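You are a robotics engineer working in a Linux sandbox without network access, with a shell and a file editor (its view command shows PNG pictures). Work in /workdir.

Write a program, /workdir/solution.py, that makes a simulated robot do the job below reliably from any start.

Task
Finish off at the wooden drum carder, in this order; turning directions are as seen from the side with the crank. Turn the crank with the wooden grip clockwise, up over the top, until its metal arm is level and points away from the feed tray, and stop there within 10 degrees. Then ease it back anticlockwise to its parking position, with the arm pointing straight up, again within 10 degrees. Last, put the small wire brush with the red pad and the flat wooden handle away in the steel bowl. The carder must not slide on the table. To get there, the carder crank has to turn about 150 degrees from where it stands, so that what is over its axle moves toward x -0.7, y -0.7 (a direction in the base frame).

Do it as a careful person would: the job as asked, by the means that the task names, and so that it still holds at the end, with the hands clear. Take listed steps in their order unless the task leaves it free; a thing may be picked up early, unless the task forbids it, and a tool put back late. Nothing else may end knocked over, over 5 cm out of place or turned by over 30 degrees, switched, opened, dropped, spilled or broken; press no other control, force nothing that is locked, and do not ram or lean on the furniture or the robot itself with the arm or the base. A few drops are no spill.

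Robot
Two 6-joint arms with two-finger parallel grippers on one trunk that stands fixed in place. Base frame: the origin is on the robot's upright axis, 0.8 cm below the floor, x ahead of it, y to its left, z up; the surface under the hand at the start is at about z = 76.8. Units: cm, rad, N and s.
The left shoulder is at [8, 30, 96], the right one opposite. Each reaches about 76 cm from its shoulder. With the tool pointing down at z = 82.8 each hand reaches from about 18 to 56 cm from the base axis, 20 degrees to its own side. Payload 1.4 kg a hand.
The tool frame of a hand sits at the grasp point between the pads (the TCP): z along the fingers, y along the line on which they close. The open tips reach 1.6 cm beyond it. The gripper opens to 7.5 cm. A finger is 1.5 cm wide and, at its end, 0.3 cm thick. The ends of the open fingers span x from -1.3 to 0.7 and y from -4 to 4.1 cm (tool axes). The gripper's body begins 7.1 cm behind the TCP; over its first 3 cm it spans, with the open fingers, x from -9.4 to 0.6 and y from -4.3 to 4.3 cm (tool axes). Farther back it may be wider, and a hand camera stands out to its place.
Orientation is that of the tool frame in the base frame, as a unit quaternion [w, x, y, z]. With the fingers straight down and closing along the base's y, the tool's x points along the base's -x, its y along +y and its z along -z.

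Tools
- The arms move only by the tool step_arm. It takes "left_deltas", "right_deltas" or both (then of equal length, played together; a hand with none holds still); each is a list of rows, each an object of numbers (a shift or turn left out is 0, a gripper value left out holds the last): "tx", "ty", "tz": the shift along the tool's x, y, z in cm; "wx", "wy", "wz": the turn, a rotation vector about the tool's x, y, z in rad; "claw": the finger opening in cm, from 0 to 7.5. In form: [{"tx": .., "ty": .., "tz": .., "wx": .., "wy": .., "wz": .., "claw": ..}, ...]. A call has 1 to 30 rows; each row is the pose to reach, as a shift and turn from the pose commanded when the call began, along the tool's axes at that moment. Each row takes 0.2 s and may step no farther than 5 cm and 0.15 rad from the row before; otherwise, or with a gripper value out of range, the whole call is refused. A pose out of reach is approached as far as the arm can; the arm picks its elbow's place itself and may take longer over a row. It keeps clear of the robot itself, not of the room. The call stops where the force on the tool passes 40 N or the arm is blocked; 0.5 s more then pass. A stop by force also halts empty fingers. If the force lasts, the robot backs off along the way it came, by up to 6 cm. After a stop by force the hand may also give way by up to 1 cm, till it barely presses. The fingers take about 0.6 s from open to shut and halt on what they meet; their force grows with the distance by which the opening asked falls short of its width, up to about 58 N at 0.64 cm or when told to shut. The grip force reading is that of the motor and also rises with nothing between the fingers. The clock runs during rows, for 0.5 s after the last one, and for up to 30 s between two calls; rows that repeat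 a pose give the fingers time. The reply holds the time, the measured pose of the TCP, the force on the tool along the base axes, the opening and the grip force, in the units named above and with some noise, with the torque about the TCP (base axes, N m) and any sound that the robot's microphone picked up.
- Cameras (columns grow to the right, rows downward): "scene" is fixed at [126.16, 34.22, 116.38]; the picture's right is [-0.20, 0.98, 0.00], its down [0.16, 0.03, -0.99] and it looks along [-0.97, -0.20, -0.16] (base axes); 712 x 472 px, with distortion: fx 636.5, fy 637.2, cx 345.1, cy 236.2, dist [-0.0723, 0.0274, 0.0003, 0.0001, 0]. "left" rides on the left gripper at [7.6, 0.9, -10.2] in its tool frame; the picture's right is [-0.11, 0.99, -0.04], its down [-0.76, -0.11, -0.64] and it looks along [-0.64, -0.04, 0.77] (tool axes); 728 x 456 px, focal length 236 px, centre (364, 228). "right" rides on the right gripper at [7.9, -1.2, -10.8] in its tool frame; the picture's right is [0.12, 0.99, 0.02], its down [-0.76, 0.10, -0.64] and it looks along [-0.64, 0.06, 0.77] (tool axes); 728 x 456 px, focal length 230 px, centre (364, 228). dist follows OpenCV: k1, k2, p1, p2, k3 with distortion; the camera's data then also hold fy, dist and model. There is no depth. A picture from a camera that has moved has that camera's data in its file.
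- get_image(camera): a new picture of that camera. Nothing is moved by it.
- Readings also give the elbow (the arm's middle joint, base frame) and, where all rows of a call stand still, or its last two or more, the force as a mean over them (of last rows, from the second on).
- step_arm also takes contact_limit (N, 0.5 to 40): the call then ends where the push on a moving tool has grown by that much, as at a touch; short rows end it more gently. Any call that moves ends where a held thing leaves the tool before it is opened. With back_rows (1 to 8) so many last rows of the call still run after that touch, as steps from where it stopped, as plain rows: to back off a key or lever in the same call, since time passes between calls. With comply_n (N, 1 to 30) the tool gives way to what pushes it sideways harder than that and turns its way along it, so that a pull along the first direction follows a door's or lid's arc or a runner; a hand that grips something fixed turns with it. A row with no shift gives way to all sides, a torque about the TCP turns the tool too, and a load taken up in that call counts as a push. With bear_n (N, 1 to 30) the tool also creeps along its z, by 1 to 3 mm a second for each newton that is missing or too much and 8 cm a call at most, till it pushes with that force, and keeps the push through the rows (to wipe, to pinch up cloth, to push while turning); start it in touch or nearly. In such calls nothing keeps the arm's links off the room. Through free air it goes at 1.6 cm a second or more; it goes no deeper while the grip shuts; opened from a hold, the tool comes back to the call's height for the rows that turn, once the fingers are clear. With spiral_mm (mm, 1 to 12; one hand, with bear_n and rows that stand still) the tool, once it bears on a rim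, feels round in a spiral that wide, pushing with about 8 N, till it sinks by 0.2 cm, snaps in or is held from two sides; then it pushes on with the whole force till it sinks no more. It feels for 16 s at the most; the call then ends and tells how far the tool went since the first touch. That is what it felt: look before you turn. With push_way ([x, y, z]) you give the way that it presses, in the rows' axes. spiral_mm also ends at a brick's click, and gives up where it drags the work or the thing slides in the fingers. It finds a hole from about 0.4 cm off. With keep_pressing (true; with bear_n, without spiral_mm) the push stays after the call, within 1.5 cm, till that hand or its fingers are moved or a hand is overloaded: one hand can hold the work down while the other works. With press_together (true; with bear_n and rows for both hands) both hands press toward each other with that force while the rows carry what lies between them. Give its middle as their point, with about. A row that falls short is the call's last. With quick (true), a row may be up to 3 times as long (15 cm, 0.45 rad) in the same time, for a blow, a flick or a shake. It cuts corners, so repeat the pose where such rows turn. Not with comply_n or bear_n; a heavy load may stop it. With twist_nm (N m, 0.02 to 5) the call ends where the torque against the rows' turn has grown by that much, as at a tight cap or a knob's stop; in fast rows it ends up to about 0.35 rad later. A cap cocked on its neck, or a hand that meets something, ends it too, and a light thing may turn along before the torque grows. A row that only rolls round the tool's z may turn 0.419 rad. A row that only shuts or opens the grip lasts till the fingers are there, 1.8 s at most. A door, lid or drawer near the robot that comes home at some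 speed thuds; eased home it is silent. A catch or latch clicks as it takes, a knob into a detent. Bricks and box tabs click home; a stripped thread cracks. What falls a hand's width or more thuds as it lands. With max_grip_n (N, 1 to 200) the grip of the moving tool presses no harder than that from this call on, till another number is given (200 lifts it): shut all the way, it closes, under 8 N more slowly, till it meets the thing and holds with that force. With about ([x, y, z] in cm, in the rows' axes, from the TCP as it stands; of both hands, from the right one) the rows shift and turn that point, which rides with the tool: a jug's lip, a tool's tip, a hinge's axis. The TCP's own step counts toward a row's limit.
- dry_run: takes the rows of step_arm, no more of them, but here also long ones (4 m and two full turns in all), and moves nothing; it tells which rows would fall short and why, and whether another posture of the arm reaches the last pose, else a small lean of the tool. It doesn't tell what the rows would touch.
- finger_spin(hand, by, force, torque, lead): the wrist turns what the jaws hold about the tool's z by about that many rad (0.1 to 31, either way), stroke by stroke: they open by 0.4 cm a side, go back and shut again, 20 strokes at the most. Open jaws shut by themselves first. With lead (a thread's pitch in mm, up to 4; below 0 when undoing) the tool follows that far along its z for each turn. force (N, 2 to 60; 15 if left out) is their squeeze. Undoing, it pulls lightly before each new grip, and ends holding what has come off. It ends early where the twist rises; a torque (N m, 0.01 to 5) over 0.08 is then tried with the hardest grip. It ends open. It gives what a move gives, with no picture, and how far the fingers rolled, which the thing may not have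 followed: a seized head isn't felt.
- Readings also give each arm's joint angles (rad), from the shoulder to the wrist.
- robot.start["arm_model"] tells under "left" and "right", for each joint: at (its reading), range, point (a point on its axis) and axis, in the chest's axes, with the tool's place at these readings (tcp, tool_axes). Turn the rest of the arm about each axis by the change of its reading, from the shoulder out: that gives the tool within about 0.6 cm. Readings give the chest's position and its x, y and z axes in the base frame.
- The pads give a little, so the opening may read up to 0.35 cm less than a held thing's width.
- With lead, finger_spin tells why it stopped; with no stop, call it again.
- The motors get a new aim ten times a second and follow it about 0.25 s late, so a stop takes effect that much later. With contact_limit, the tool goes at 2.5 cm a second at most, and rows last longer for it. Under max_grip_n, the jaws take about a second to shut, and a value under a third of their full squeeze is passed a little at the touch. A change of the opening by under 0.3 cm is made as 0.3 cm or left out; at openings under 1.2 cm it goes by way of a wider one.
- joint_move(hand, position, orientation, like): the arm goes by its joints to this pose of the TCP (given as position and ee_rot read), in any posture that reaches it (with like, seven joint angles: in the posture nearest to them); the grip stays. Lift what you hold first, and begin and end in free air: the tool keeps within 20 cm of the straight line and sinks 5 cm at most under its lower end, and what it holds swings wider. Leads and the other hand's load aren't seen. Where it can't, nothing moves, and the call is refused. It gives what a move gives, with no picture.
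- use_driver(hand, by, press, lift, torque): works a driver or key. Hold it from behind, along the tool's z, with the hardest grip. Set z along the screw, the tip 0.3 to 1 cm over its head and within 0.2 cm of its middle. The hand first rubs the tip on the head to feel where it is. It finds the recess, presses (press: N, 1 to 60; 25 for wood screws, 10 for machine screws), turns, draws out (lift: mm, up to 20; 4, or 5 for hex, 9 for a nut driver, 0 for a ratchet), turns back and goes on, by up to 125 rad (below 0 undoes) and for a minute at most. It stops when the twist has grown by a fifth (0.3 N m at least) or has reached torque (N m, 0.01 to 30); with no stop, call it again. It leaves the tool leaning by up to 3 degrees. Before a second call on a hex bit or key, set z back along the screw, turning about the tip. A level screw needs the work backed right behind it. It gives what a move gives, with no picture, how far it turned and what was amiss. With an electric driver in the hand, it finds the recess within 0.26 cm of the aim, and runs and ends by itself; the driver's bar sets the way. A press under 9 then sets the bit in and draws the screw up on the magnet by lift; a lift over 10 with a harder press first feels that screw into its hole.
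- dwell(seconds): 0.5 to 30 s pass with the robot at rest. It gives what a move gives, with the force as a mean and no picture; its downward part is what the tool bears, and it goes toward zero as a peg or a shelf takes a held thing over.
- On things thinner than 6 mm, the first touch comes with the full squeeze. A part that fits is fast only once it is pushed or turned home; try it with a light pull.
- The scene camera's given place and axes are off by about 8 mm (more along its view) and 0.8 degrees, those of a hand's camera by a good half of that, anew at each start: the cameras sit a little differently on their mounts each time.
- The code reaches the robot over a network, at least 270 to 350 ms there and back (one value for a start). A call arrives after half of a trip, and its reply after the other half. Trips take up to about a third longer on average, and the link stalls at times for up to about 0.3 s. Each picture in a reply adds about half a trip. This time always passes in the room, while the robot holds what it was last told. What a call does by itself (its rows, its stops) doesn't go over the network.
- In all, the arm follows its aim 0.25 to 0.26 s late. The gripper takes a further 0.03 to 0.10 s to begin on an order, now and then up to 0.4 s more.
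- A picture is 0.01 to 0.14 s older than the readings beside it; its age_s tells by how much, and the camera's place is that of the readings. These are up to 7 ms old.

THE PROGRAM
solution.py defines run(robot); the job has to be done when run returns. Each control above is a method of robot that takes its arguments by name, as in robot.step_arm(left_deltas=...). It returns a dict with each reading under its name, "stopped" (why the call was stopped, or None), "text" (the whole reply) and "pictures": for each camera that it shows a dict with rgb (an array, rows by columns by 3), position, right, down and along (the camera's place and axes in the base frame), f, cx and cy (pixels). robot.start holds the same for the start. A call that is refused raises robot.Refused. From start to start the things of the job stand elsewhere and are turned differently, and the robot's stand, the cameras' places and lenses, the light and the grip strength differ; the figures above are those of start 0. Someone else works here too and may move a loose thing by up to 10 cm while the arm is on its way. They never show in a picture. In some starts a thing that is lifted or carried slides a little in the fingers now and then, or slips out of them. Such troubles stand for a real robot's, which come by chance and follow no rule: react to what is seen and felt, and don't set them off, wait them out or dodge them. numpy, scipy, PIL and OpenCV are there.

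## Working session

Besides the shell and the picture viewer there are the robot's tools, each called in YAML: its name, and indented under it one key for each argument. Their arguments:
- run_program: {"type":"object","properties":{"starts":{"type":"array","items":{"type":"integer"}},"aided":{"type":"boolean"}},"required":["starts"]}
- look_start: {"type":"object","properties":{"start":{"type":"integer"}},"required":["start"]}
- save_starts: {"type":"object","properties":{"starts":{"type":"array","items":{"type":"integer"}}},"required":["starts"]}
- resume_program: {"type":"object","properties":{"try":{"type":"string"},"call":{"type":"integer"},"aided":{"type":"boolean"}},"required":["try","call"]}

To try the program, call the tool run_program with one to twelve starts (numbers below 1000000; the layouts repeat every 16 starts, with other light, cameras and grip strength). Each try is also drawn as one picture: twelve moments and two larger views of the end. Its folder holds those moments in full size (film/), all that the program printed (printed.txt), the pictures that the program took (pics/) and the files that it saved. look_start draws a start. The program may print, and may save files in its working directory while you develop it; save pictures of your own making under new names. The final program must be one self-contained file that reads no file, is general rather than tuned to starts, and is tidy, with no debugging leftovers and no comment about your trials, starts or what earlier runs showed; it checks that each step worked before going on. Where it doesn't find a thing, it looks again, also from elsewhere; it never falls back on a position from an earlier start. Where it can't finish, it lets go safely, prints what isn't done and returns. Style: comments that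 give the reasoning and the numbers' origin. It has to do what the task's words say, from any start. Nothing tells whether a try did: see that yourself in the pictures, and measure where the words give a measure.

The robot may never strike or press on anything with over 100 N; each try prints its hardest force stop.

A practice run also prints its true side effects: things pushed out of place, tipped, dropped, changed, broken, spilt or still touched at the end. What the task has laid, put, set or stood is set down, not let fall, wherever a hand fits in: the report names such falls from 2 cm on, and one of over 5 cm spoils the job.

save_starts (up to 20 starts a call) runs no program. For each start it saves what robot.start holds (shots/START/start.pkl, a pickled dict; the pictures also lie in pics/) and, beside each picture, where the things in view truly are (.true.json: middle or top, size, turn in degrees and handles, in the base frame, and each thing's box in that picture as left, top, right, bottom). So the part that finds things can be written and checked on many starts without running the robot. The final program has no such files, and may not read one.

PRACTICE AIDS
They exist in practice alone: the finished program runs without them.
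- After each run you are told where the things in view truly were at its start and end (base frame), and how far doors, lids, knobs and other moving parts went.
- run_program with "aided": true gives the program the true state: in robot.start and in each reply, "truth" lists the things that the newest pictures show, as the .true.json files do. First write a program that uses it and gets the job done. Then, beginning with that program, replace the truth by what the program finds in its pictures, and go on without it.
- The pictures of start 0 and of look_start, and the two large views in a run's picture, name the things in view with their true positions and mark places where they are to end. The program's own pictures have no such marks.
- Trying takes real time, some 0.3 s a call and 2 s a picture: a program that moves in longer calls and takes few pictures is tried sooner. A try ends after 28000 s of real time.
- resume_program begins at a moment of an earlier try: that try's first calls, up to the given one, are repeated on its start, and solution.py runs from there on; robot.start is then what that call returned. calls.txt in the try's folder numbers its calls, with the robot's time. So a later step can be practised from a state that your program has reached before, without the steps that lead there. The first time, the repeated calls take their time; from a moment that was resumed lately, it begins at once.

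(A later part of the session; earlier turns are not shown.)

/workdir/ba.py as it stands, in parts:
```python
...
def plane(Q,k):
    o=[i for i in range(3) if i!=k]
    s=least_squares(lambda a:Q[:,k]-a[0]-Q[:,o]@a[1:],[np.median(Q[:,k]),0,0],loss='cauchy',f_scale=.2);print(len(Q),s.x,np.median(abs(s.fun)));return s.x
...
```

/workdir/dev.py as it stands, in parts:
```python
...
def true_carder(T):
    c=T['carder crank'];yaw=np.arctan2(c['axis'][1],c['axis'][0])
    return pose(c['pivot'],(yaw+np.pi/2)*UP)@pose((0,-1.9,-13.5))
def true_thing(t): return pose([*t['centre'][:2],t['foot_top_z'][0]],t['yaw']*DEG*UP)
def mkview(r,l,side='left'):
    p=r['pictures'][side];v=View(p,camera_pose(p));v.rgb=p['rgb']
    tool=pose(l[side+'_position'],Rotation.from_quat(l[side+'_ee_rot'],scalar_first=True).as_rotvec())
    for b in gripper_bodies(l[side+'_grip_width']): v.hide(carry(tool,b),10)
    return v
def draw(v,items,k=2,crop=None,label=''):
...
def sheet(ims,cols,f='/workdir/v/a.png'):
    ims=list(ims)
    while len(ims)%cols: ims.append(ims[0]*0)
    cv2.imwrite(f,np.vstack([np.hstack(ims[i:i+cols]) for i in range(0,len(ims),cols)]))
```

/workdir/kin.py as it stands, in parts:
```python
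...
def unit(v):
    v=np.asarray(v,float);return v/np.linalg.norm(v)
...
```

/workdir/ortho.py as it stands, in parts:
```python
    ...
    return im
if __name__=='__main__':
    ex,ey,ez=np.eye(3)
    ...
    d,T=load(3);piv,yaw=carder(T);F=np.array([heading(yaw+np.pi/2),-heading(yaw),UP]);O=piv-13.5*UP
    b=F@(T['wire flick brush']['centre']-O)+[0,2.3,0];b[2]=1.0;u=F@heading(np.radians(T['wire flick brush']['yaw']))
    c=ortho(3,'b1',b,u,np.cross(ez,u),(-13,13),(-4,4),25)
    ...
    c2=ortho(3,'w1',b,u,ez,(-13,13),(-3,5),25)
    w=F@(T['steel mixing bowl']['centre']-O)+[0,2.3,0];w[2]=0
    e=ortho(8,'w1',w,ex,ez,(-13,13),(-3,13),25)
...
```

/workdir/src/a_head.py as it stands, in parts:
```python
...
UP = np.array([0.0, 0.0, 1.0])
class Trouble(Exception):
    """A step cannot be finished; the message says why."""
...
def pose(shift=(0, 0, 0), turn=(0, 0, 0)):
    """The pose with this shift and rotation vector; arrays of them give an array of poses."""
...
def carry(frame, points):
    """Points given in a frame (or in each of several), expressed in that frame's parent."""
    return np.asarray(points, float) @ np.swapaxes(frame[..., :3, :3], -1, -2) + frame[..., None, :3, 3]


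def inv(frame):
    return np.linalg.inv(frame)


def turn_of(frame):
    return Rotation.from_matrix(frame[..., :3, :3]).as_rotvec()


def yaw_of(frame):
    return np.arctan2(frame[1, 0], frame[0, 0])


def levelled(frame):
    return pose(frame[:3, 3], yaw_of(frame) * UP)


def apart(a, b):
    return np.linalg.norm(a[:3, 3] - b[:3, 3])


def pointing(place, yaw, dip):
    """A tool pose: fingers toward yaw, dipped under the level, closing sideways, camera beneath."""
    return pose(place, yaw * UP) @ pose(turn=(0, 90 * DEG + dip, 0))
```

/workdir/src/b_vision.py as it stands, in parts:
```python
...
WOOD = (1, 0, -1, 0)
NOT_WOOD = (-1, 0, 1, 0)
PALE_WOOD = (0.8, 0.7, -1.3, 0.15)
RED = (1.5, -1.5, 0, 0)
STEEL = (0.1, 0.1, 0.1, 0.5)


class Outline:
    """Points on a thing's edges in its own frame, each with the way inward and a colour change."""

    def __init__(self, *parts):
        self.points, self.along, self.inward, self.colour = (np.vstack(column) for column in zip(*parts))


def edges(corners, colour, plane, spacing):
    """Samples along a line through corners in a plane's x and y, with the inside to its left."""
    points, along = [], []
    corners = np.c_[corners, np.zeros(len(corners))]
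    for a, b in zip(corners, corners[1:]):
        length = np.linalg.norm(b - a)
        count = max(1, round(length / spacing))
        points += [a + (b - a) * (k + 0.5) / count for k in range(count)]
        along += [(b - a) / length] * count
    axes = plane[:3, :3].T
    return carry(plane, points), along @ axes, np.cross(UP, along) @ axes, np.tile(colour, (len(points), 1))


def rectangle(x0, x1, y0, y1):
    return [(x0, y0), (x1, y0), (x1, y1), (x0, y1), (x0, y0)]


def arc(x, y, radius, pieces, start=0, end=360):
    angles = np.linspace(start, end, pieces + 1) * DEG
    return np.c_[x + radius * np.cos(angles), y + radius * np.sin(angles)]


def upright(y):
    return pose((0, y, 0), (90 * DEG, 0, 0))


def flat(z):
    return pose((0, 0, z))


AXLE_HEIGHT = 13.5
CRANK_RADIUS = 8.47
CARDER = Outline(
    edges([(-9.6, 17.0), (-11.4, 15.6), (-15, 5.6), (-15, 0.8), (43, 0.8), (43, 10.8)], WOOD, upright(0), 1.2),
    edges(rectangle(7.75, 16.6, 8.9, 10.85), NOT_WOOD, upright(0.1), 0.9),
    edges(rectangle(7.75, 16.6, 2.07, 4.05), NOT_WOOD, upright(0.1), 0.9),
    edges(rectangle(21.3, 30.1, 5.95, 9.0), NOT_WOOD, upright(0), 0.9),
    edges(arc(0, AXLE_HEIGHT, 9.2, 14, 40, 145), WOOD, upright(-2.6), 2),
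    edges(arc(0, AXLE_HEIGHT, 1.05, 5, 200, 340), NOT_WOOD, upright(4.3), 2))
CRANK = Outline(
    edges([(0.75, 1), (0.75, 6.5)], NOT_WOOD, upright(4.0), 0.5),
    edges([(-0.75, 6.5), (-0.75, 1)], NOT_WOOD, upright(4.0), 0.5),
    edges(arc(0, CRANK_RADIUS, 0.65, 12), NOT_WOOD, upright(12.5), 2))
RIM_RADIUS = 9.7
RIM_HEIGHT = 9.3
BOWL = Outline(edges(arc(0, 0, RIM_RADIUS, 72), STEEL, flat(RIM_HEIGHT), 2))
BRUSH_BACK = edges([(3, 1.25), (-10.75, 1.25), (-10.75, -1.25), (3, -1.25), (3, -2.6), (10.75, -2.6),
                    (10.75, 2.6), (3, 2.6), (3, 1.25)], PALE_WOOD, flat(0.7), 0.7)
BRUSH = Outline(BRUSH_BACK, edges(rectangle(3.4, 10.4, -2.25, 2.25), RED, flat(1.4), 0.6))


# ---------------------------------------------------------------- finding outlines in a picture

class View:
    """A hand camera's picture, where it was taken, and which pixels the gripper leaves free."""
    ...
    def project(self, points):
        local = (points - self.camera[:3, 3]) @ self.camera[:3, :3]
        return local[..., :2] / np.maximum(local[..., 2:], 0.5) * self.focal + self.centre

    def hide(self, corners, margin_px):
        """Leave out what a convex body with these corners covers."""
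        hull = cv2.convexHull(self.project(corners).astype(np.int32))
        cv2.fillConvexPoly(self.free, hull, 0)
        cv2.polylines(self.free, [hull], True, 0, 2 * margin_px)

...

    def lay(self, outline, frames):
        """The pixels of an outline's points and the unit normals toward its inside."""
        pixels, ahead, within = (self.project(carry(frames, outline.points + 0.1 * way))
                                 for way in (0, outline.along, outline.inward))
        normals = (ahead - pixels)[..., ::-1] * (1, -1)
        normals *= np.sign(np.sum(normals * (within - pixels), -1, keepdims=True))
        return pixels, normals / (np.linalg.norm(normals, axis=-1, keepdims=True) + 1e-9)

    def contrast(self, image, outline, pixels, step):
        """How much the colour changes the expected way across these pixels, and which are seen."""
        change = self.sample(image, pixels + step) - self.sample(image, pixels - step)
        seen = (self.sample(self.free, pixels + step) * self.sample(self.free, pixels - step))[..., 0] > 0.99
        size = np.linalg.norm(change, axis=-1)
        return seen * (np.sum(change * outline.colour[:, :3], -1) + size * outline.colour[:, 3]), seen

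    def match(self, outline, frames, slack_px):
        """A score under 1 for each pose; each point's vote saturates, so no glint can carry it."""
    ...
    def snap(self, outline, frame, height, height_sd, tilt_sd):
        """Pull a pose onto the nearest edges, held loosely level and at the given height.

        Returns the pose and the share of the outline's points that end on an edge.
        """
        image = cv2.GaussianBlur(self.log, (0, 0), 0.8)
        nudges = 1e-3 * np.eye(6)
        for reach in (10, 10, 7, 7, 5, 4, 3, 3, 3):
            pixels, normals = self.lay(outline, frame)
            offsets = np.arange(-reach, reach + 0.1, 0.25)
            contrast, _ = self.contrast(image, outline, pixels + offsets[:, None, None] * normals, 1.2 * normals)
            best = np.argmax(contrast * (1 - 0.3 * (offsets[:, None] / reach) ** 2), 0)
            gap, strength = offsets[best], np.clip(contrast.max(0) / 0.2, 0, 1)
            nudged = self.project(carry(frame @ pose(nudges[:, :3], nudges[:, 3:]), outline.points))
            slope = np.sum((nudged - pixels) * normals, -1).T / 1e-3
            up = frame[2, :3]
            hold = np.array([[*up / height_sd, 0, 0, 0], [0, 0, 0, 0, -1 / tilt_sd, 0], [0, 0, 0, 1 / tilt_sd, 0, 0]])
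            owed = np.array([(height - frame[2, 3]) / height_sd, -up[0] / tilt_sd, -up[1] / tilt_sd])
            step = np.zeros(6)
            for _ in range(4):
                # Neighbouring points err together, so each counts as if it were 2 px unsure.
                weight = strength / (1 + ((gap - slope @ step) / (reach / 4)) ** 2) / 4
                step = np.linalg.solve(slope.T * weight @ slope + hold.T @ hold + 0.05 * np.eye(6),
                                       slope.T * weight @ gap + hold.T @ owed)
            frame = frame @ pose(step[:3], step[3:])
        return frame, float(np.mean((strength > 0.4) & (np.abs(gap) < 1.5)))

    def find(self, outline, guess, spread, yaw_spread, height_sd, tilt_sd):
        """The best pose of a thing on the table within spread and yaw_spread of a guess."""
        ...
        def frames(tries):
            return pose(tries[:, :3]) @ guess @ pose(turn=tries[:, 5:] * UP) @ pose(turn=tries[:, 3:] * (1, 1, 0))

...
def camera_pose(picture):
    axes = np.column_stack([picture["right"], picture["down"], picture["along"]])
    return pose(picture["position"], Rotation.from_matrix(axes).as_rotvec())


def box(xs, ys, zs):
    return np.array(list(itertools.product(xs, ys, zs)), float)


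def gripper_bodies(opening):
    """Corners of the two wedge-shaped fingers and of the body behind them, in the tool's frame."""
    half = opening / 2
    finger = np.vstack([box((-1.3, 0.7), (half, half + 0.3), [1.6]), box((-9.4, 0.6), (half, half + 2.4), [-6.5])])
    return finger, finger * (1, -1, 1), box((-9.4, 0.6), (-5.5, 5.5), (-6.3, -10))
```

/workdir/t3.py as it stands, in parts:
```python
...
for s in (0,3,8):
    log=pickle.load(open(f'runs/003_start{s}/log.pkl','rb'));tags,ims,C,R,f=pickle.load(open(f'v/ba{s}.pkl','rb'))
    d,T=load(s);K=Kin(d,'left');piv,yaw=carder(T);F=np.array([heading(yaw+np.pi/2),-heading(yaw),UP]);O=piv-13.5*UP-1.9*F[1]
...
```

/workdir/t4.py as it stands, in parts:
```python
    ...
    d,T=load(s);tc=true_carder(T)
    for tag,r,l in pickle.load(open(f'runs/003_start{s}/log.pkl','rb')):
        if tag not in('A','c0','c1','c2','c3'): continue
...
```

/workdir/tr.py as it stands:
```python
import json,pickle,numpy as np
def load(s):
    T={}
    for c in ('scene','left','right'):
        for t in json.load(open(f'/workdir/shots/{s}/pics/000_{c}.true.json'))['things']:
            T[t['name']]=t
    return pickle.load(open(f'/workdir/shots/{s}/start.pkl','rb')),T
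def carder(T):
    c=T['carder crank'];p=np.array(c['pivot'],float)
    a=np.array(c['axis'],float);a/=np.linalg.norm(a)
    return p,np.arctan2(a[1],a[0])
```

View /workdir/v/a.png

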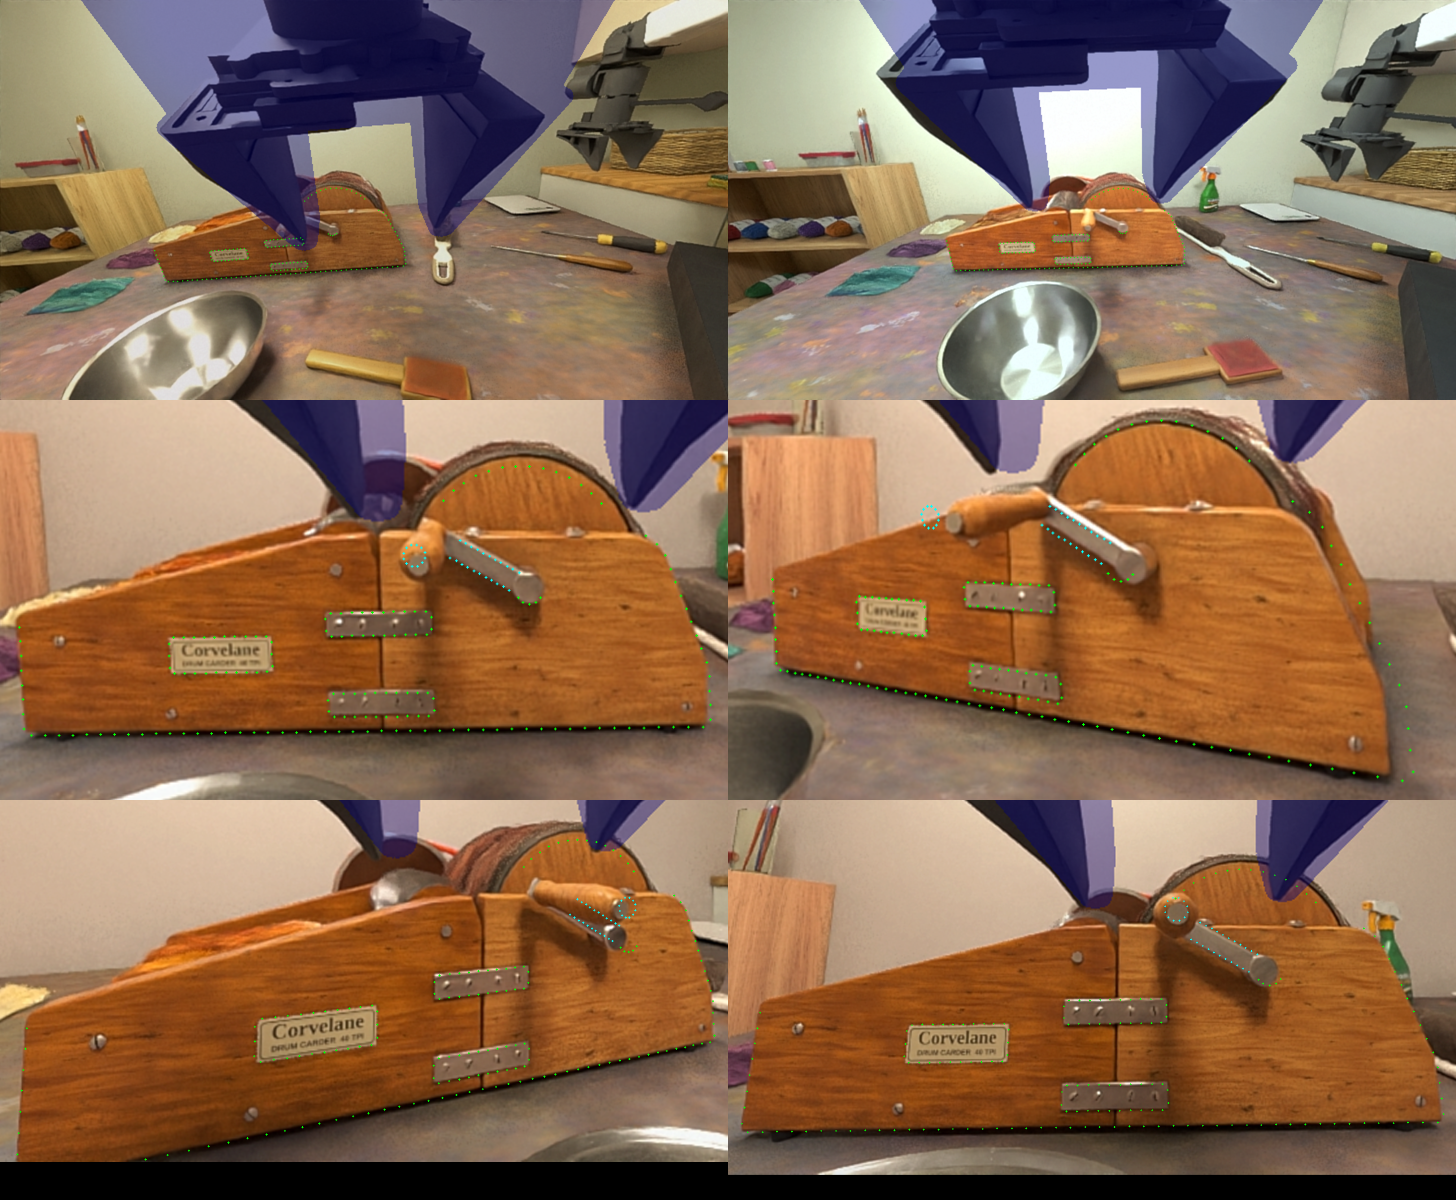

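```bash
cd /workdir; cat > t5.py <<'E'
from dev import *
P=dict(x0=-15,zb=.7,kz=5.6,tx=-11.4,s0=7.75,s1=16.6,a0=8.9,a1=10.85,b0=2.07,b1=4.05,l0=21.3,l1=30.1,lz0=5.95,lz1=9.,dr=9.6,dy=-2.2,hr=1.05,hy=3.5,aw=.75,ay=3.1,cr=.65,cy=11.8,R=8.47,ang=60.)
def model(v):
    p=type('P',(),dict(zip(P,v)));cr=pose((0,0,13.5),(0,p.ang*DEG,0))
    return Outline(edges([(p.tx,15.6),(p.x0,p.kz),(p.x0,p.zb),(p.x0+58,p.zb),(p.x0+58,10.8)],WOOD,upright(0),1.25),
    edges(rectangle(p.s0,p.s1,p.a0,p.a1),NOT_WOOD,upright(.1),1),edges(rectangle(p.s0,p.s1,p.b0,p.b1),NOT_WOOD,upright(.1),1),
    edges(rectangle(p.l0,p.l1,p.lz0,p.lz1),NOT_WOOD,upright(0),1),edges(arc(0,13.5,p.dr,14,40,145),WOOD,upright(p.dy),3),
    edges(arc(0,0,p.hr,10,150,390),NOT_WOOD,cr@upright(p.hy),3),
    edges([(p.aw,1),(p.aw,6.5)],NOT_WOOD,cr@upright(p.ay),.5),edges([(-p.aw,6.5),(-p.aw,1)],NOT_WOOD,cr@upright(p.ay),.5),
    edges(arc(0,p.R,p.cr,12),NOT_WOOD,cr@upright(p.cy),3))
def refine(P,model,sel,init,sd,fix=.05):
    V=[]
    for k,s in enumerate((3,8,0)):
        tags,ims,C,R,f=pickle.load(open(f'v/ba{s}.pkl','rb'))
        for (tag,r,l),c,Rr in zip(pickle.load(open(f'runs/003_start{s}/log.pkl','rb')),C,R):
            if tag in sel and not(s==8 and tag=='b3'):
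                v=mkview(r,l);v.camera=pose(c,Rotation.from_matrix(Rr).as_rotvec());V.append((k,v))
    n=len(P);x=np.r_[list(P.values()),np.zeros(21+6*len(V))];x0=x.copy();F0=[init(s,[v for kk,v in V if kk==k]) for k,s in enumerate((3,8,0))]
    def frame(x,i):
        k=V[i][0];g=x[n+7*k:n+7*k+7];h=x[n+21+6*i:n+27+6*i]
        return F0[k]@pose(g[:3]+h[:3],g[3:6]+h[3:])@np.diag([1+g[6]]*3+[1])
    for reach in (8,6,5,4,3,3,2,2):
        o=model(x[:n]);obs=[];D=np.array([(model(x[:n]+1e-4*e).points-o.points)/1e-4 for e in np.eye(n)]);xn=x[:n].copy()
        for i,(k,v) in enumerate(V):
            px,nm=v.lay(o,frame(x,i));off=np.arange(-reach,reach+.1,.2)
            c,_=v.contrast(cv2.GaussianBlur(v.log,(0,0),.8),o,px+off[:,None,None]*nm,1.2*nm)
            obs.append((px+off[c.argmax(0)][:,None]*nm,nm,np.clip(c.max(0)/.2,0,1)))
        def res(x):
            pts=o.points+np.tensordot(x[:n]-xn,D,1)
            r=np.concatenate([w*((v.project(carry(frame(x,i),pts))-t)*nm).sum(1) for i,((k,v),(t,nm,w)) in enumerate(zip(V,obs))])/(reach/3)
            return np.r_[np.sign(r)*np.sqrt(np.log1p(r*r)),(x-x0)/np.r_[sd,[2,2,2,.02,.02,.05,.015]*3,[fix,fix,fix,.002,.002,.002]*len(V)]]
        x=least_squares(res,x,x_scale='jac',max_nfev=12).x
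    print({k:round(float(a),2) for k,a in zip(P,x)});print(x[n:n+21].reshape(3,7)*[1,1,1,57,57,57,100],[f[2,3].round(2) for f in F0])
    return [draw(v,[(model(x[:n]),frame(x,i))],crop=(600,300)) for i,(k,v) in enumerate(V)]
if __name__=='__main__':
    ims=refine(P,model,('A','c0','c1','c2','c3','B'),lambda s,v:levelled(v[1].find(CARDER,pose(),3,.05,.3,.005)[0]),[1.]*(len(P)-2)+[.1,1.])
    def g(s,n):
        d,T=load(s);return inv(true_carder(T))@true_thing(T[n])
    B=dict(hw=1.25,w=2.6,nx=3.,L=10.75,z=.7,p0=3.4,p1=10.4,pw=2.25,pz=1.4)
    def bm(v):
        p=type('P',(),dict(zip(B,v)))
        return Outline(edges([(p.nx,p.hw),(-p.L,p.hw),(-p.L,-p.hw),(p.nx,-p.hw),(p.nx,-p.w),(p.L,-p.w),(p.L,p.w),(p.nx,p.w),(p.nx,p.hw)],PALE_WOOD,flat(p.z),.7),edges(rectangle(p.p0,p.p1,-p.pw,p.pw),RED,flat(p.pz),.6))
    im2=refine(B,bm,('B','b0','b1','b2','b3'),lambda s,v:levelled(v[1].find(BRUSH,g(s,'wire flick brush'),3,.05,.1,.005)[0]),[.5]*len(B))
    W=dict(r=9.7)
    im3=refine(W,lambda v:Outline(edges(arc(0,0,v[0],72),STEEL,flat(9.3),3)),('A','B','w0','b0','w1'),lambda s,v:levelled(v[2].find(BOWL,g(s,'steel mixing bowl'),3,.05,.1,.005)[0]),[.5])
    sheet([ims[7],ims[8],ims[10],im2[0],im2[2],im2[3],im3[1],im3[7],im3[12]],3)
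E
python3 t5.py
```

```text
{'x0': -14.91, 'zb': 0.62, 'kz': 6.25, 'tx': -11.33, 's0': 7.76, 's1': 16.74, 'a0': 8.91, 'a1': 11.07, 'b0': 2.13, 'b1': 4.31, 'l0': 21.36, 'l1': 30.1, 'lz0': 5.83, 'lz1': 9.04, 'dr': 10.25, 'dy': -2.92, 'hr': 1.27, 'hy': 2.45, 'aw': 0.97, 'ay': 1.94, 'cr': 0.65, 'cy': 11.75, 'R': 8.54, 'ang': 60.05}
[[ 0.03 -0.02  0.08 -0.08 -0.15  0.41 -0.95]
 [-0.11 -0.84 -0.4   0.08  0.03  0.08  1.68]
 [-0.25 -1.76 -1.    0.14 -0.04 -0.12  4.71]] [np.float64(-0.05), np.float64(0.39), np.float64(1.0)]
{'hw': 1.33, 'w': 2.72, 'nx': 2.71, 'L': 11.04, 'z': 0.74, 'p0': 3.22, 'p1': 10.53, 'pw': 2.37, 'pz': 1.38}
[[ 0.18  0.02  0.06  3.05  0.72  0.59 -2.6 ]
 [ 0.14  0.14 -0.09  2.05  0.78  0.87  0.42]
 [-0.35  0.12  0.12  3.63  1.15  0.96  2.41]] [np.float64(0.02), np.float64(0.06), np.float64(0.03)]
{'r': 9.62}
[[-0.08  0.03  0.17  0.4   1.19  0.09 -0.89]
 [ 0.11  0.43  0.91 -2.67  0.44  0.03 -2.84]
 [ 0.11  0.05  0.33 -0.73  0.95  0.12  3.57]] [np.float64(-0.06), np.float64(0.03), np.float64(0.12)]
```

View /workdir/v/a.png

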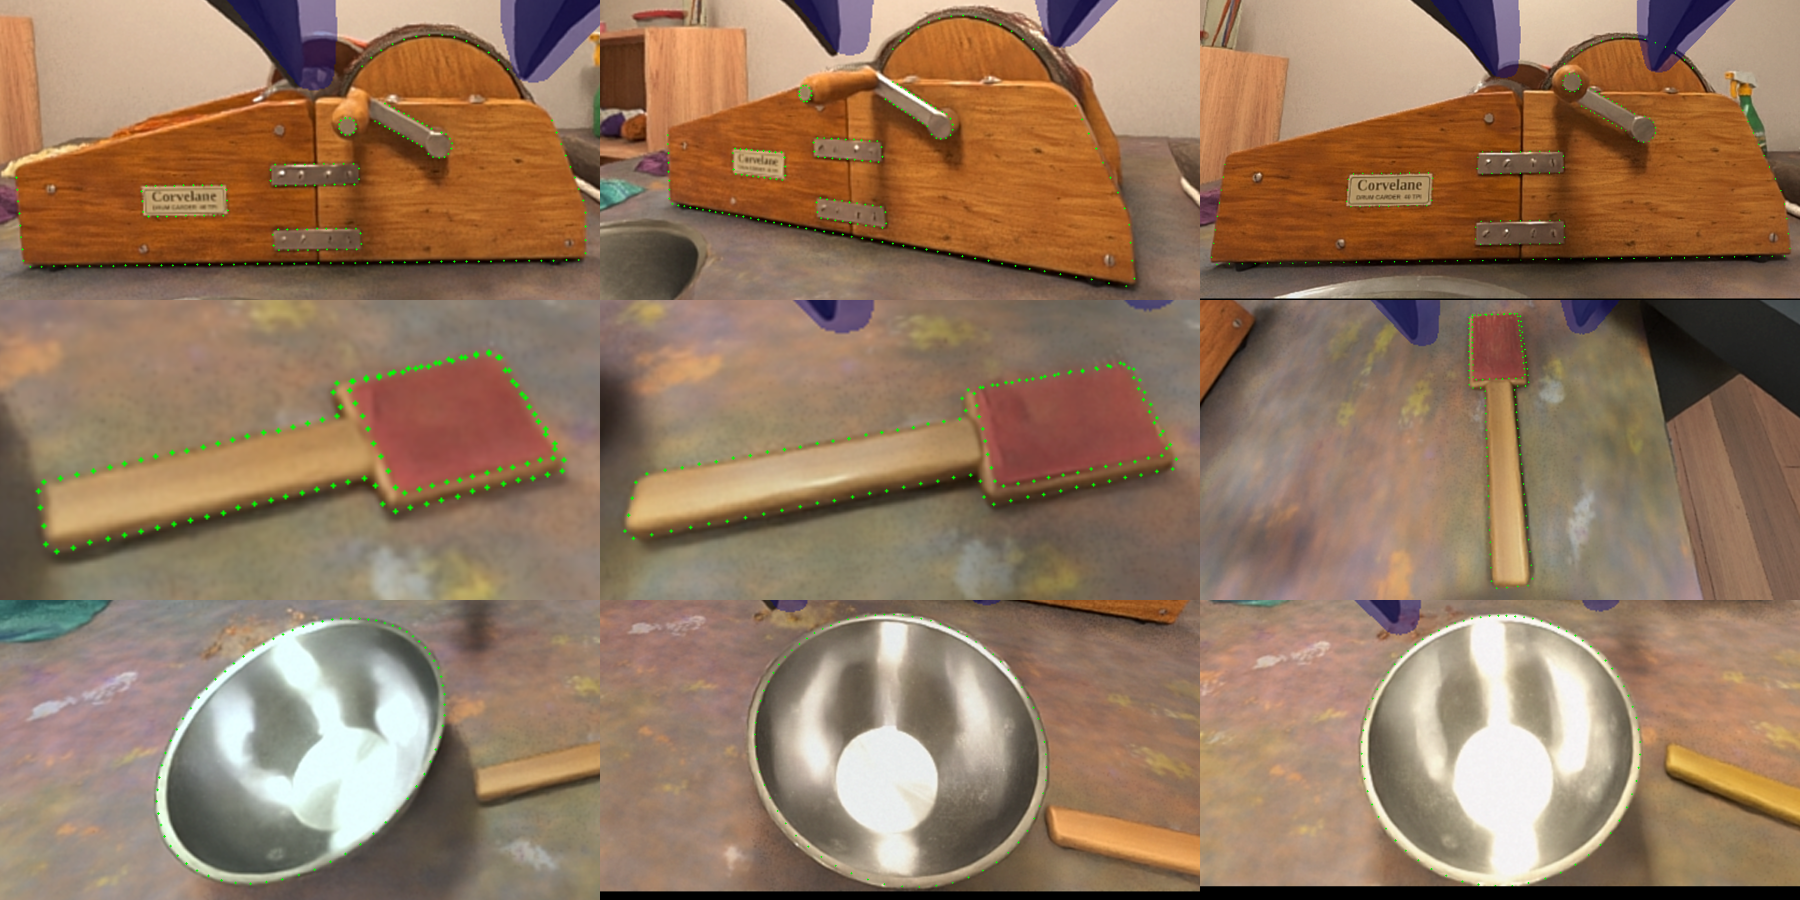

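```bash
cd /workdir; python3 - <<'E'
import re
s=open('src/b_vision.py').read()
a=s.index('class Outline:');b=s.index('def rectangle')
s=s[:a]+'''class Outline:
    """Points on a thing's edges in its own frame: joined from parts as edges() makes them."""

    def __init__(self, *parts):
        self.points, self.along, self.inward, self.colour, self.bulge = map(np.concatenate, zip(*parts))

    def moved(self, frame):
        axes = frame[:3, :3].T
        return Outline((carry(frame, self.points), self.along @ axes, self.inward @ axes, self.colour, self.bulge))


def edges(corners, colour, plane, spacing, bulge=0.0):
    """Samples of a line through corners in a plane's x and y, with the inside to its left.

    A rounded edge is given by its centre line: from any side it shows bulge farther out.
    """
    points, along = [], []
    corners = np.c_[corners, np.zeros(len(corners))]
    for a, b in zip(corners, corners[1:]):
        length = np.linalg.norm(b - a)
        count = max(1, round(length / spacing))
        points += [a + (b - a) * (k + 0.5) / count for k in range(count)]
        along += [(b - a) / length] * count
    axes = plane[:3, :3].T
    return (carry(plane, points), along @ axes, np.cross(UP, along) @ axes,
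            np.tile(colour, (len(points), 1)), np.full((len(points), 1), bulge))


'''+s[b:]
s=s.replace("STEEL = (0.1, 0.1, 0.1, 0.5)","BRIGHT = (0.2, 0.3, 0.3, 0.1)\nDARK = (-0.3, -0.3, -0.2, 0.1)")
a=s.index('AXLE_HEIGHT = ');b=s.index('# ---------------------------------------------------------------- finding')
s=s[:a]+'''AXLE_HEIGHT = 13.5
CRANK_RADIUS = 8.5
CARDER = Outline(
    edges([(-11.3, 15.6), (-14.9, 6.2), (-14.9, 0.6), (43.1, 0.6), (43.1, 10.8)], WOOD, upright(0), 1.2),
    edges(rectangle(7.75, 16.75, 8.9, 11.05), NOT_WOOD, upright(0.1), 0.9),
    edges(rectangle(7.75, 16.75, 2.15, 4.3), NOT_WOOD, upright(0.1), 0.9),
    edges(rectangle(21.35, 30.1, 5.85, 9.05), NOT_WOOD, upright(0), 0.9),
    edges(arc(0, AXLE_HEIGHT, 10.25, 14, 40, 145), WOOD, upright(-2.9), 2))
CRANK = Outline(
    edges(arc(0, 0, 1.25, 10, 150, 390), NOT_WOOD, upright(2.4), 2),
    edges([(0.65, 1), (0.65, 6.5)], NOT_WOOD, upright(1.9), 0.5, bulge=0.3),
    edges([(-0.65, 6.5), (-0.65, 1)], NOT_WOOD, upright(1.9), 0.5, bulge=0.3),
    edges(arc(0, CRANK_RADIUS, 0.65, 10), NOT_WOOD, upright(11.75), 2))
RIM_RADIUS = 9.7
RIM_HEIGHT = 9.4
BOWL = Outline(edges(arc(0, 0, RIM_RADIUS, 60), BRIGHT, flat(RIM_HEIGHT), 2),
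               edges(arc(0, 0, 9.1, 60), DARK, flat(RIM_HEIGHT), 2))
BRUSH_BACK = edges([(3.3, 0.7), (-10.25, 0.7), (-10.25, -0.7), (3.3, -0.7), (3.3, -2.1), (10.25, -2.1),
                    (10.25, 2.1), (3.3, 2.1), (3.3, 0.7)], PALE_WOOD, flat(0.6), 0.7, bulge=0.6)
BRUSH = Outline(BRUSH_BACK, edges(rectangle(3.2, 10.45, -2.3, 2.3), RED, flat(1.4), 0.6))


'''+s[b:]
a=s.index('    def lay(self');b=s.index('    def contrast(')
s=s[:a]+'''    def lay(self, outline, frames):
        """The pixels of an outline's points and the unit normals toward its inside."""
        points, axes = carry(frames, outline.points), np.swapaxes(frames[..., :3, :3], -1, -2)
        along = outline.along @ axes
        across = unit(np.cross(along, points - self.camera[:3, 3]))
        across *= np.sign(np.sum(across * (outline.inward @ axes), -1, keepdims=True))
        points = points - outline.bulge * across
        pixels, ahead, within = (self.project(points + 0.1 * way) for way in (0, along, across))
        normals = unit((ahead - pixels)[..., ::-1] * (1, -1))
        return pixels, normals * np.sign(np.sum(normals * (within - pixels), -1, keepdims=True))

'''+s[b:]
s=s.replace("nudged = self.project(carry(frame @ pose(nudges[:, :3], nudges[:, 3:]), outline.points))","nudged, _ = self.lay(outline, frame @ pose(nudges[:, :3], nudges[:, 3:]))")
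s=s.replace("return finger, finger * (1, -1, 1), box((-9.4, 0.6), (-5.5, 5.5), (-6.3, -10))","body = np.vstack([box((-9.4, 0.6), (-4.3, 4.3), [-6.3]), box((-9.4, 0), (-3.5, 3.5), [-11])])\n    return finger, finger * (1, -1, 1), body")
open('src/b_vision.py','w').write(s)
s=open('src/a_head.py').read()
s=s.replace('def inv(frame)','''def unit(vectors):
    return vectors / (np.linalg.norm(vectors, axis=-1, keepdims=True) + 1e-9)


def inv(frame)''')
open('src/a_head.py','w').write(s)
E
cat > t6.py <<'E'
from dev import *
from t5 import refine
def g(s,n):
    d,T=load(s);return inv(true_carder(T))@true_thing(T[n])
W=dict(r=9.7,ri=9.1,zi=9.3,rb=4.3,zb=.5)
im3=refine(W,lambda v:Outline(edges(arc(0,0,v[0],60),BRIGHT,flat(9.4),3),edges(arc(0,0,v[1],60),DARK,flat(v[2]),3),edges(arc(0,0,v[3],30),BRIGHT,flat(v[4]),3)),('A','B','w0','b0'),lambda s,v:levelled(v[2].find(BOWL,g(s,'steel mixing bowl'),3,.05,.1,.005)[0]),[.5]*5)
# the beam
ims=[]
for s in (0,4,13):
    d,T=load(s);p=d['pictures']['scene'];im=p['rgb'][...,::-1].copy();c=inv(camera_pose(p))
    K=np.array([[p['f'],0,p['cx']],[0,p['fy'],p['cy']],[0,0,1]])
    X=np.array([(x,y,z) for x in (-6,16) for y in np.arange(-40,41,5) for z in (80,85)],float)
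    for u in cv2.projectPoints(carry(c,X),np.zeros(3),np.zeros(3),K,p['dist'])[0][:,0]: cv2.circle(im,tuple(u.astype(int).tolist()),2,(0,255,0),-1)
    ims.append(cv2.resize(im[150:,:644],(600,300)))
sheet([im3[1],im3[6],im3[11]]+ims,3)
E
python3 t6.py
```

```text
{'r': 9.81, 'ri': 9.36, 'zi': 9.15, 'rb': 4.39, 'zb': 0.18}
[[-0.05  0.16  0.18  0.74  0.23  0.03 -2.39]
 [-0.03 -0.1  -0.02 -0.38 -0.09  0.03 -0.18]
 [-0.88  0.11  0.23 -0.13 -0.33  0.01  3.07]] [np.float64(-0.11), np.float64(0.2), np.float64(-0.02)]
```

View /workdir/v/a.png

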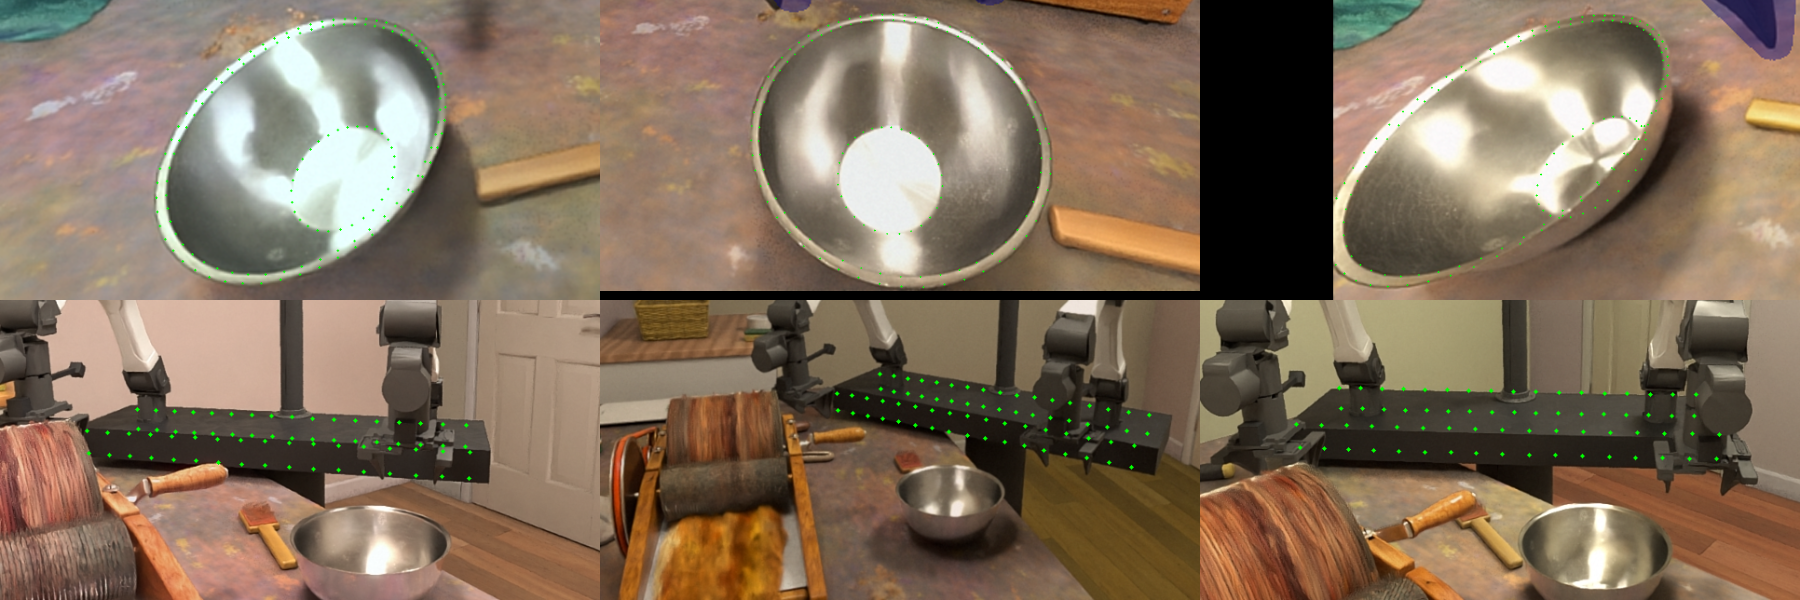

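```bash
cd /workdir; sed -i 's/^RIM_RADIUS = 9.7/RIM_RADIUS = 9.8/; s/edges(arc(0, 0, 9.1, 60), DARK, flat(RIM_HEIGHT))/edges(arc(0, 0, 9.35, 60), DARK, flat(9.15))/' src/b_vision.py
cat > src/c_arm.py <<'E'
# ---------------------------------------------------------------- the arms

WIDE_OPEN = 7.5


class Arm:
    """One arm. Poses are meant as true ones: the joints' readings plus their measured offsets."""

    def __init__(self, robot, side):
        self.robot, self.side = robot, side
        model = robot.start["arm_model"][side]
        self.real = [k for k, axis in enumerate(model["axis"]) if any(axis)]
        self.home, self.points, self.axes, limits = (np.array(model[key], float)[self.real]
                                                     for key in ("at", "point", "axis", "range"))
        self.low, self.high = limits.T
        # The elbow is straight near 0.25; the robot will not come within 0.1 of that.
        self.low[2] = 0.4
        self.chest = pose(robot.start["chest position"], turn_of(np.transpose(robot.start["chest axes"])))
        self.home_tool = pose(model["tcp"], turn_of(np.transpose(model["tool_axes"])))
        self.offsets = np.zeros(6)
        self.note(robot.start)
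        self.command = self.joints
        self.mount = inv(self.read_tool) @ camera_pose(robot.start["pictures"][side])

    def note(self, reply):
        self.joints = np.array(reply[f"{self.side}_joint angles"])[self.real]
        turn = Rotation.from_quat(np.roll(reply[f"{self.side}_ee_rot"], -1)).as_rotvec()
        self.read_tool = pose(reply[f"{self.side}_position"], turn)
        self.opening = reply[f"{self.side}_grip_width"]
        self.force = np.array(reply[f"{self.side}_ft_force"])

    @property
    def tool(self):
        return self.forward(self.joints)

    def chain(self, angles):
        """The tool's pose, and a point on each joint's axis with that axis, at these angles."""
        frame, points, axes = self.chest, [], []
        for k, (point, axis) in enumerate(zip(self.points, self.axes)):
            frame = frame @ pose(point, (angles[..., k, None] - self.home[k]) * axis) @ pose(-point)
            points.append(carry(frame, [point])[..., 0, :])
            axes.append(frame[..., :3, :3] @ axis)
        return frame @ self.home_tool, np.stack(points, -2), np.stack(axes, -2)

    def forward(self, joints):
        return self.chain(joints + self.offsets)[0]

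    def solve(self, goals, spare=0.0):
        """Joint readings for each pose, and whether they reach it with spare to their ends."""
        goals = np.reshape(goals, (-1, 4, 4))
        joints = np.tile(self.home, (len(goals), 1))
        # Damped Newton steps; a turn is weighed by the 20 cm from the wrist to the fingers.
        for _ in range(30):
            tool, points, axes = self.chain(joints + self.offsets)
            miss = np.c_[goals[:, :3, 3] - tool[:, :3, 3], 20 * turn_of(goals @ inv(tool))]
            slope = np.concatenate([np.cross(axes, tool[:, None, :3, 3] - points), 20 * axes], -1)
            step = np.linalg.solve(slope @ np.swapaxes(slope, 1, 2) + 0.3 * np.eye(6), slope @ miss[..., None])[..., 0]
            step *= 0.4 / np.maximum(np.abs(step).max(1, keepdims=True), 0.4)
            joints = np.clip(joints + step, self.low + spare, self.high - spare)
        return joints, np.linalg.norm(miss, axis=1) < 0.2

    def play(self, path, claw=None):
        """Command these joint readings, a row each. Returns whether no call was stopped."""
        path = np.clip(path, self.low, self.high)
        for first in range(0, len(path), 30):
            part = path[first:first + 30]
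            steps = inv(self.chain(self.command)[0]) @ self.chain(part)[0]
            rows = [dict(zip(("tx", "ty", "tz", "wx", "wy", "wz"), row))
                    for row in np.c_[steps[:, :3, 3], turn_of(steps)].tolist()]
            if claw is not None:
                rows = [{**row, "claw": float(claw)} for row in rows]
            reply = self.robot.step_arm(**{f"{self.side}_deltas": rows})
            self.note(reply)
            self.command = part[-1]
            # A call that stops or falls short leaves the robot's own command where the arm is.
            if reply["stopped"] or "out of reach" in reply["text"]:
                self.command = self.joints
                return False
        return True

    def glide(self, joints, pace=3.0):
        """The rows from the present command to these joints, of at most pace cm and 0.1 rad."""
        tools = self.chain(np.linspace(self.command, joints, 11))[0]
        steps = inv(tools[:-1]) @ tools[1:]
        count = 10 * max(np.linalg.norm(steps[:, :3, 3], axis=1).max() / pace,
                         np.linalg.norm(turn_of(steps), axis=1).max() / min(0.1, pace / 20))
        return np.linspace(self.command, joints, int(count) + 2)[1:]

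    def move(self, goal, pace=3.0, claw=None):
        joints, reached = self.solve(goal)
        if not reached[0] and apart(self.forward(joints[0]), goal) > 1:
            raise Trouble(f"the {self.side} hand does not reach {goal[:3, 3].round()}")
        return self.play(self.glide(joints[0], pace), claw)

    def settle(self, goal, within=0.25):
        """Friction leaves the joints short of their command, so add what they still lack."""
        joints = self.solve(goal)[0][0]
        for _ in range(4):
            if apart(self.tool, goal) < within:
                break
            self.play(self.glide(self.command + np.clip(0.9 * (joints - self.joints), -0.04, 0.04)))

    def grip(self, opening):
        """Set the fingers; the rows that stand still outlast the gripper's longest delay."""
        self.play([self.command] * 4, opening)

    def look(self):
        picture = self.robot.get_image(camera=self.side)["pictures"][self.side]
        view = View(picture, self.tool @ inv(self.read_tool) @ camera_pose(picture))
        for body in gripper_bodies(self.opening):
            # The camera may sit 5 mm off its given place: 12 px at the fingers' distance.
            view.hide(carry(self.tool, body), 12)
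        return view


E
cat > src/e_crank.py <<'E'
# ---------------------------------------------------------------- the carder and its crank

LEVEL = -90 * DEG
PARKED = 0.0
HOLD_OUT = 8.3
GRIP_WIDTHS = (1.8, 3.2)


def crank_frame(carder, angle):
    return carder @ pose((0, 0, AXLE_HEIGHT), np.multiply.outer(angle, (0, 1, 0)))


def facing(carder, place, dip, swing=0.0):
    """A tool pose at a place in the carder's frame, with the fingers toward its side board."""
    return carder @ pointing(place, swing - 90 * DEG, dip)


def grip_place(angle):
    return np.array([CRANK_RADIUS * np.sin(angle), HOLD_OUT, AXLE_HEIGHT + CRANK_RADIUS * np.cos(angle)])


def first_sight(arm, table_guess):
    """Look for the carder from high over the table's near edge, anywhere ahead within reach."""
    for place, yaw, dip in (((34, 14, 108), -38, 45), ((36, 4, 106), -45, 42), ((36, 24, 108), -15, 42)):
        arm.move(pointing(place, yaw * DEG, dip * DEG))
        view = arm.look()
        fits = [view.find(CARDER, pose((62, y, table_guess), 45 * DEG * UP), 20, 30 * DEG, 4, 4 * DEG)
                for y in (-28, -2)]
        carder, share = max(fits, key=lambda fit: fit[1])
        if share > 0.6:
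            return view, carder
    raise Trouble("the carder is not to be seen")


def calibrate(arm, sightings):
    """Fit the joints' offsets so that all sightings show one level carder; returns its pose."""
    marks = CARDER.points[::8]
    joints = np.array([reading for reading, _ in sightings])
    seen = unit(carry(np.array([relative for _, relative in sightings]), marks))
    first = levelled(arm.forward(joints[-1]) @ arm.mount @ sightings[-1][1])
    usual = np.r_[np.array([0.6, 0.8, 1.2, 4, 1.5, 2]) * DEG, [0.4 * DEG] * 3]

    def misfit(values):
        cameras = arm.chain(joints + values[:6])[0] @ arm.mount @ pose(turn=values[6:9])
        carder = first @ pose(values[9:12], values[12] * UP)
        return np.r_[np.ravel(unit(carry(inv(cameras) @ carder, marks)) - seen) / DEG, values[:9] / usual]

    values = least_squares(misfit, np.zeros(13)).x
    arm.offsets, arm.mount = values[:6], arm.mount @ pose(turn=values[6:9])
    return first @ pose(values[9:12], values[12] * UP)


def find_carder(arm, table_guess):
    view, carder = first_sight(arm, table_guess)
    sightings = [(arm.joints, inv(view.camera) @ carder)]
    carder = calibrate(arm, sightings)
    for place, dip, swing in (((-6, 26, 30), 45, 15), ((10, 25, 27), 30, -10)):
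        arm.move(facing(carder, place, dip * DEG, swing * DEG))
        view = arm.look()
        seen, share = view.find(CARDER, carder, 4, 5 * DEG, 2, 3 * DEG)
        if share > 0.55:
            sightings.append((arm.joints, inv(view.camera) @ seen))
            carder = calibrate(arm, sightings)
    if len(sightings) < 2:
        raise Trouble("the carder is not where it first seemed to be")
    return carder


def see_crank(arm, carder):
    """The carder's pose as seen from where the hand is, and the crank's angle on it."""
    view = arm.look()
    seen, share = view.find(CARDER, carder, 3, 4 * DEG, 1, 1.5 * DEG)
    angles = np.arange(-180, 180, 0.5) * DEG
    scores = view.match(CRANK, crank_frame(seen, angles), 2)
    DBG('crank',view,seen,share,angles[scores.argmax()]/DEG,scores.max())
    if share < 0.4 or scores.max() < 0.3:
        return None
    axle = carry(seen, [(0, HOLD_OUT, AXLE_HEIGHT)])[0]
    return pose(axle, yaw_of(seen) * UP) @ pose((0, -HOLD_OUT, -AXLE_HEIGHT)), angles[scores.argmax()]


class Crank:
    """The crank while the hand holds its grip."""

    def __init__(self, arm, carder, angle):
        self.arm, self.carder, self.angle = arm, carder, angle
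        self.hand = inv(carder) @ arm.tool
        self.track = [self.hand[:3, 3]]
        self.first_centre = self.centre = self.track[0] - CRANK_RADIUS * self.outward(angle)
        self.radius = CRANK_RADIUS

    @staticmethod
    def outward(angle):
        return np.stack([np.sin(angle), 0 * angle, np.cos(angle)], -1)

    def measure(self):
        self.track.append((inv(self.carder) @ self.arm.tool)[:3, 3])
        track = np.array(self.track)

        def misfit(values):
            off = np.linalg.norm((track - values[:3])[:, ::2], axis=1) - values[3]
            return np.r_[off / 0.15, (values[:3] - self.first_centre) / 0.3, (values[3] - CRANK_RADIUS) / 0.15]

        values = least_squares(misfit, np.r_[self.centre, self.radius]).x
        self.centre, self.radius = values[:3], values[3]
        self.angle = np.arctan2(*(track[-1] - self.centre)[::2])

    def turn_to(self, goal):
        way, lead = np.sign(goal - self.angle), 0.5
        for _ in range(40):
            left = way * (goal - self.angle)
            if left < 1.5 * DEG:
                break
            sweep = min(25 * DEG, 0.7 * left)
            angles = self.angle + way * np.linspace(0, sweep, int(sweep / (3 * DEG)) + 3)[1:]
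            places = self.centre + self.radius * self.outward(angles) + lead * self.outward(angles + way * 90 * DEG)
            self.arm.play(self.arm.solve(self.carder @ pose(places, turn_of(self.hand)))[0])
            self.measure()
            DBG('turn',self.angle/DEG,lead,self.centre,self.radius,self.track[-1],self.arm.force,self.arm.opening)
            if not GRIP_WIDTHS[0] < self.arm.opening < GRIP_WIDTHS[1]:
                return False
            lead += 0.8 * self.radius * way * (angles[-1] - self.angle)
            if lead > 9:
                raise Trouble("the crank does not give")
        self.arm.play(self.arm.glide(self.arm.joints, 0.5))
        self.arm.robot.dwell(seconds=1.5)
        self.measure()
        return abs(goal - self.angle) < 5 * DEG


def work_crank(arm, carder):
    carder, angle = see_crank(arm, carder)
    for dip in np.array([30, 26, 22, 18, 14, 10]) * DEG:
        if arm.solve([facing(carder, grip_place(a), dip) for a in np.linspace(angle, LEVEL, 7)], 0.25)[1].all():
            break
    before = facing(carder, grip_place(angle), dip) @ pose((0.5, 0, -9))
    arm.move(before)
    carder, angle = see_crank(arm, carder)
    hold = facing(carder, grip_place(angle), dip) @ pose((0.5, 0, 0))
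    arm.move(hold @ pose((0, 0, -6)), 1.5)
    arm.move(hold, 1)
    arm.settle(hold, 0.3)
    see_crank(arm, carder)
    arm.grip(0)
    carder, angle = see_crank(arm, carder)
    crank = Crank(arm, carder, angle)
    crank.turn_to(LEVEL)
    see_crank(arm, carder)
    crank.turn_to(PARKED)
    see_crank(arm, carder)
    arm.grip(WIDE_OPEN)
    arm.move(arm.tool @ pose((0, 0, -9)), 1.5)
    see_crank(arm, carder)


E
cat > harness.py <<'E'

import pickle,traceback
np.set_printoptions(suppress=True,precision=2,linewidth=220)
TRUTH={};LOG=[];VIEWS=[]
def true_carder(T):
    c=T['carder crank'];yaw=np.arctan2(c['axis'][1],c['axis'][0])
    return pose(c['pivot'],(yaw+np.pi/2)*UP)@pose((0,-1.7,-13.5))
def DBG(tag,*a):
    o=[]
    if a and isinstance(a[0],View):
        VIEWS.append((tag,len(LOG)-1,a[0].camera,np.packbits(a[0].free>0),a[1:],dict(TRUTH)));o.append(f'#{len(VIEWS)-1}');a=a[1:]
    for x in a:
        if isinstance(x,np.ndarray) and x.shape==(4,4):
            if TRUTH and tag in('crank','carder'): x=inv(true_carder(TRUTH))@x
            o+=[x[:3,3].round(1),Rotation.from_matrix(x[:3,:3]).as_euler('ZYX',degrees=True).round(1)]
        else: o.append(round(float(x),2) if isinstance(x,(float,np.floating)) else x)
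    if TRUTH and tag in('crank','turn'): o+=['TRUE',round(-40-TRUTH['carder crank']['now'],1)]
    for k,n in(('brush','wire flick brush'),('bowl','steel mixing bowl')):
        if TRUTH and k in tag: t=TRUTH[n];o+=['TRUE',t['centre'],t.get('yaw'),t.get('tilt')]
    print(tag,*o)
class Rec:
    def __init__(s,r):
        s.r=r;s.start=r.start;s.Refused=r.Refused;s.take(r.start)
    def take(s,r):
        t=r.get('truth')
        if t: TRUTH.update({x['name']:x for x in (t['things'] if isinstance(t,dict) else t)})
        if r.get('pictures'): LOG.append(r['pictures'])
        if r.get('stopped'): print('STOPPED',r['stopped'])
        for l in r['text'].split('\n'):
            if any(k in l for k in('reach','sound','heard','clear')): print('TEXT',l)
        return r
    def __getattr__(s,n): return lambda **k:s.take(getattr(s.r,n)(**k))
_run=run
def run(robot):
    try: _run(Rec(robot))
    except Exception: print(traceback.format_exc())
    pickle.dump((LOG,VIEWS),open('log.pkl','wb'))
    print('\n'*3000)
E
cat > ex3.py <<'E'
def run(robot):
    left, right = Arm(robot, "left"), Arm(robot, "right")
    right.move(pointing((30, -30, 97), 0, 90 * DEG))
    right.move(pointing((26, -46, 102), -40 * DEG, 80 * DEG))
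    left.move(pointing((36, 30, 98), 0, 90 * DEG))
    carder = find_carder(left, 76.3)
    DBG('carder',carder,left.offsets/DEG)
    work_crank(left, carder)
    left.move(facing(carder,(2,34,30),66*DEG))
    v=left.look()
    DBG('bowl',v,*v.find(BOWL,carder@pose((12,22,0)),20,0,.6,1.5*DEG))
    DBG('brush',v,*v.find(BRUSH,carder@pose((-6,22,0)),18,np.pi,.6,1.5*DEG))
E
cat src/*.py ex3.py harness.py > solution.py; python3 -c "import solution"
```

```text
(no output)
```

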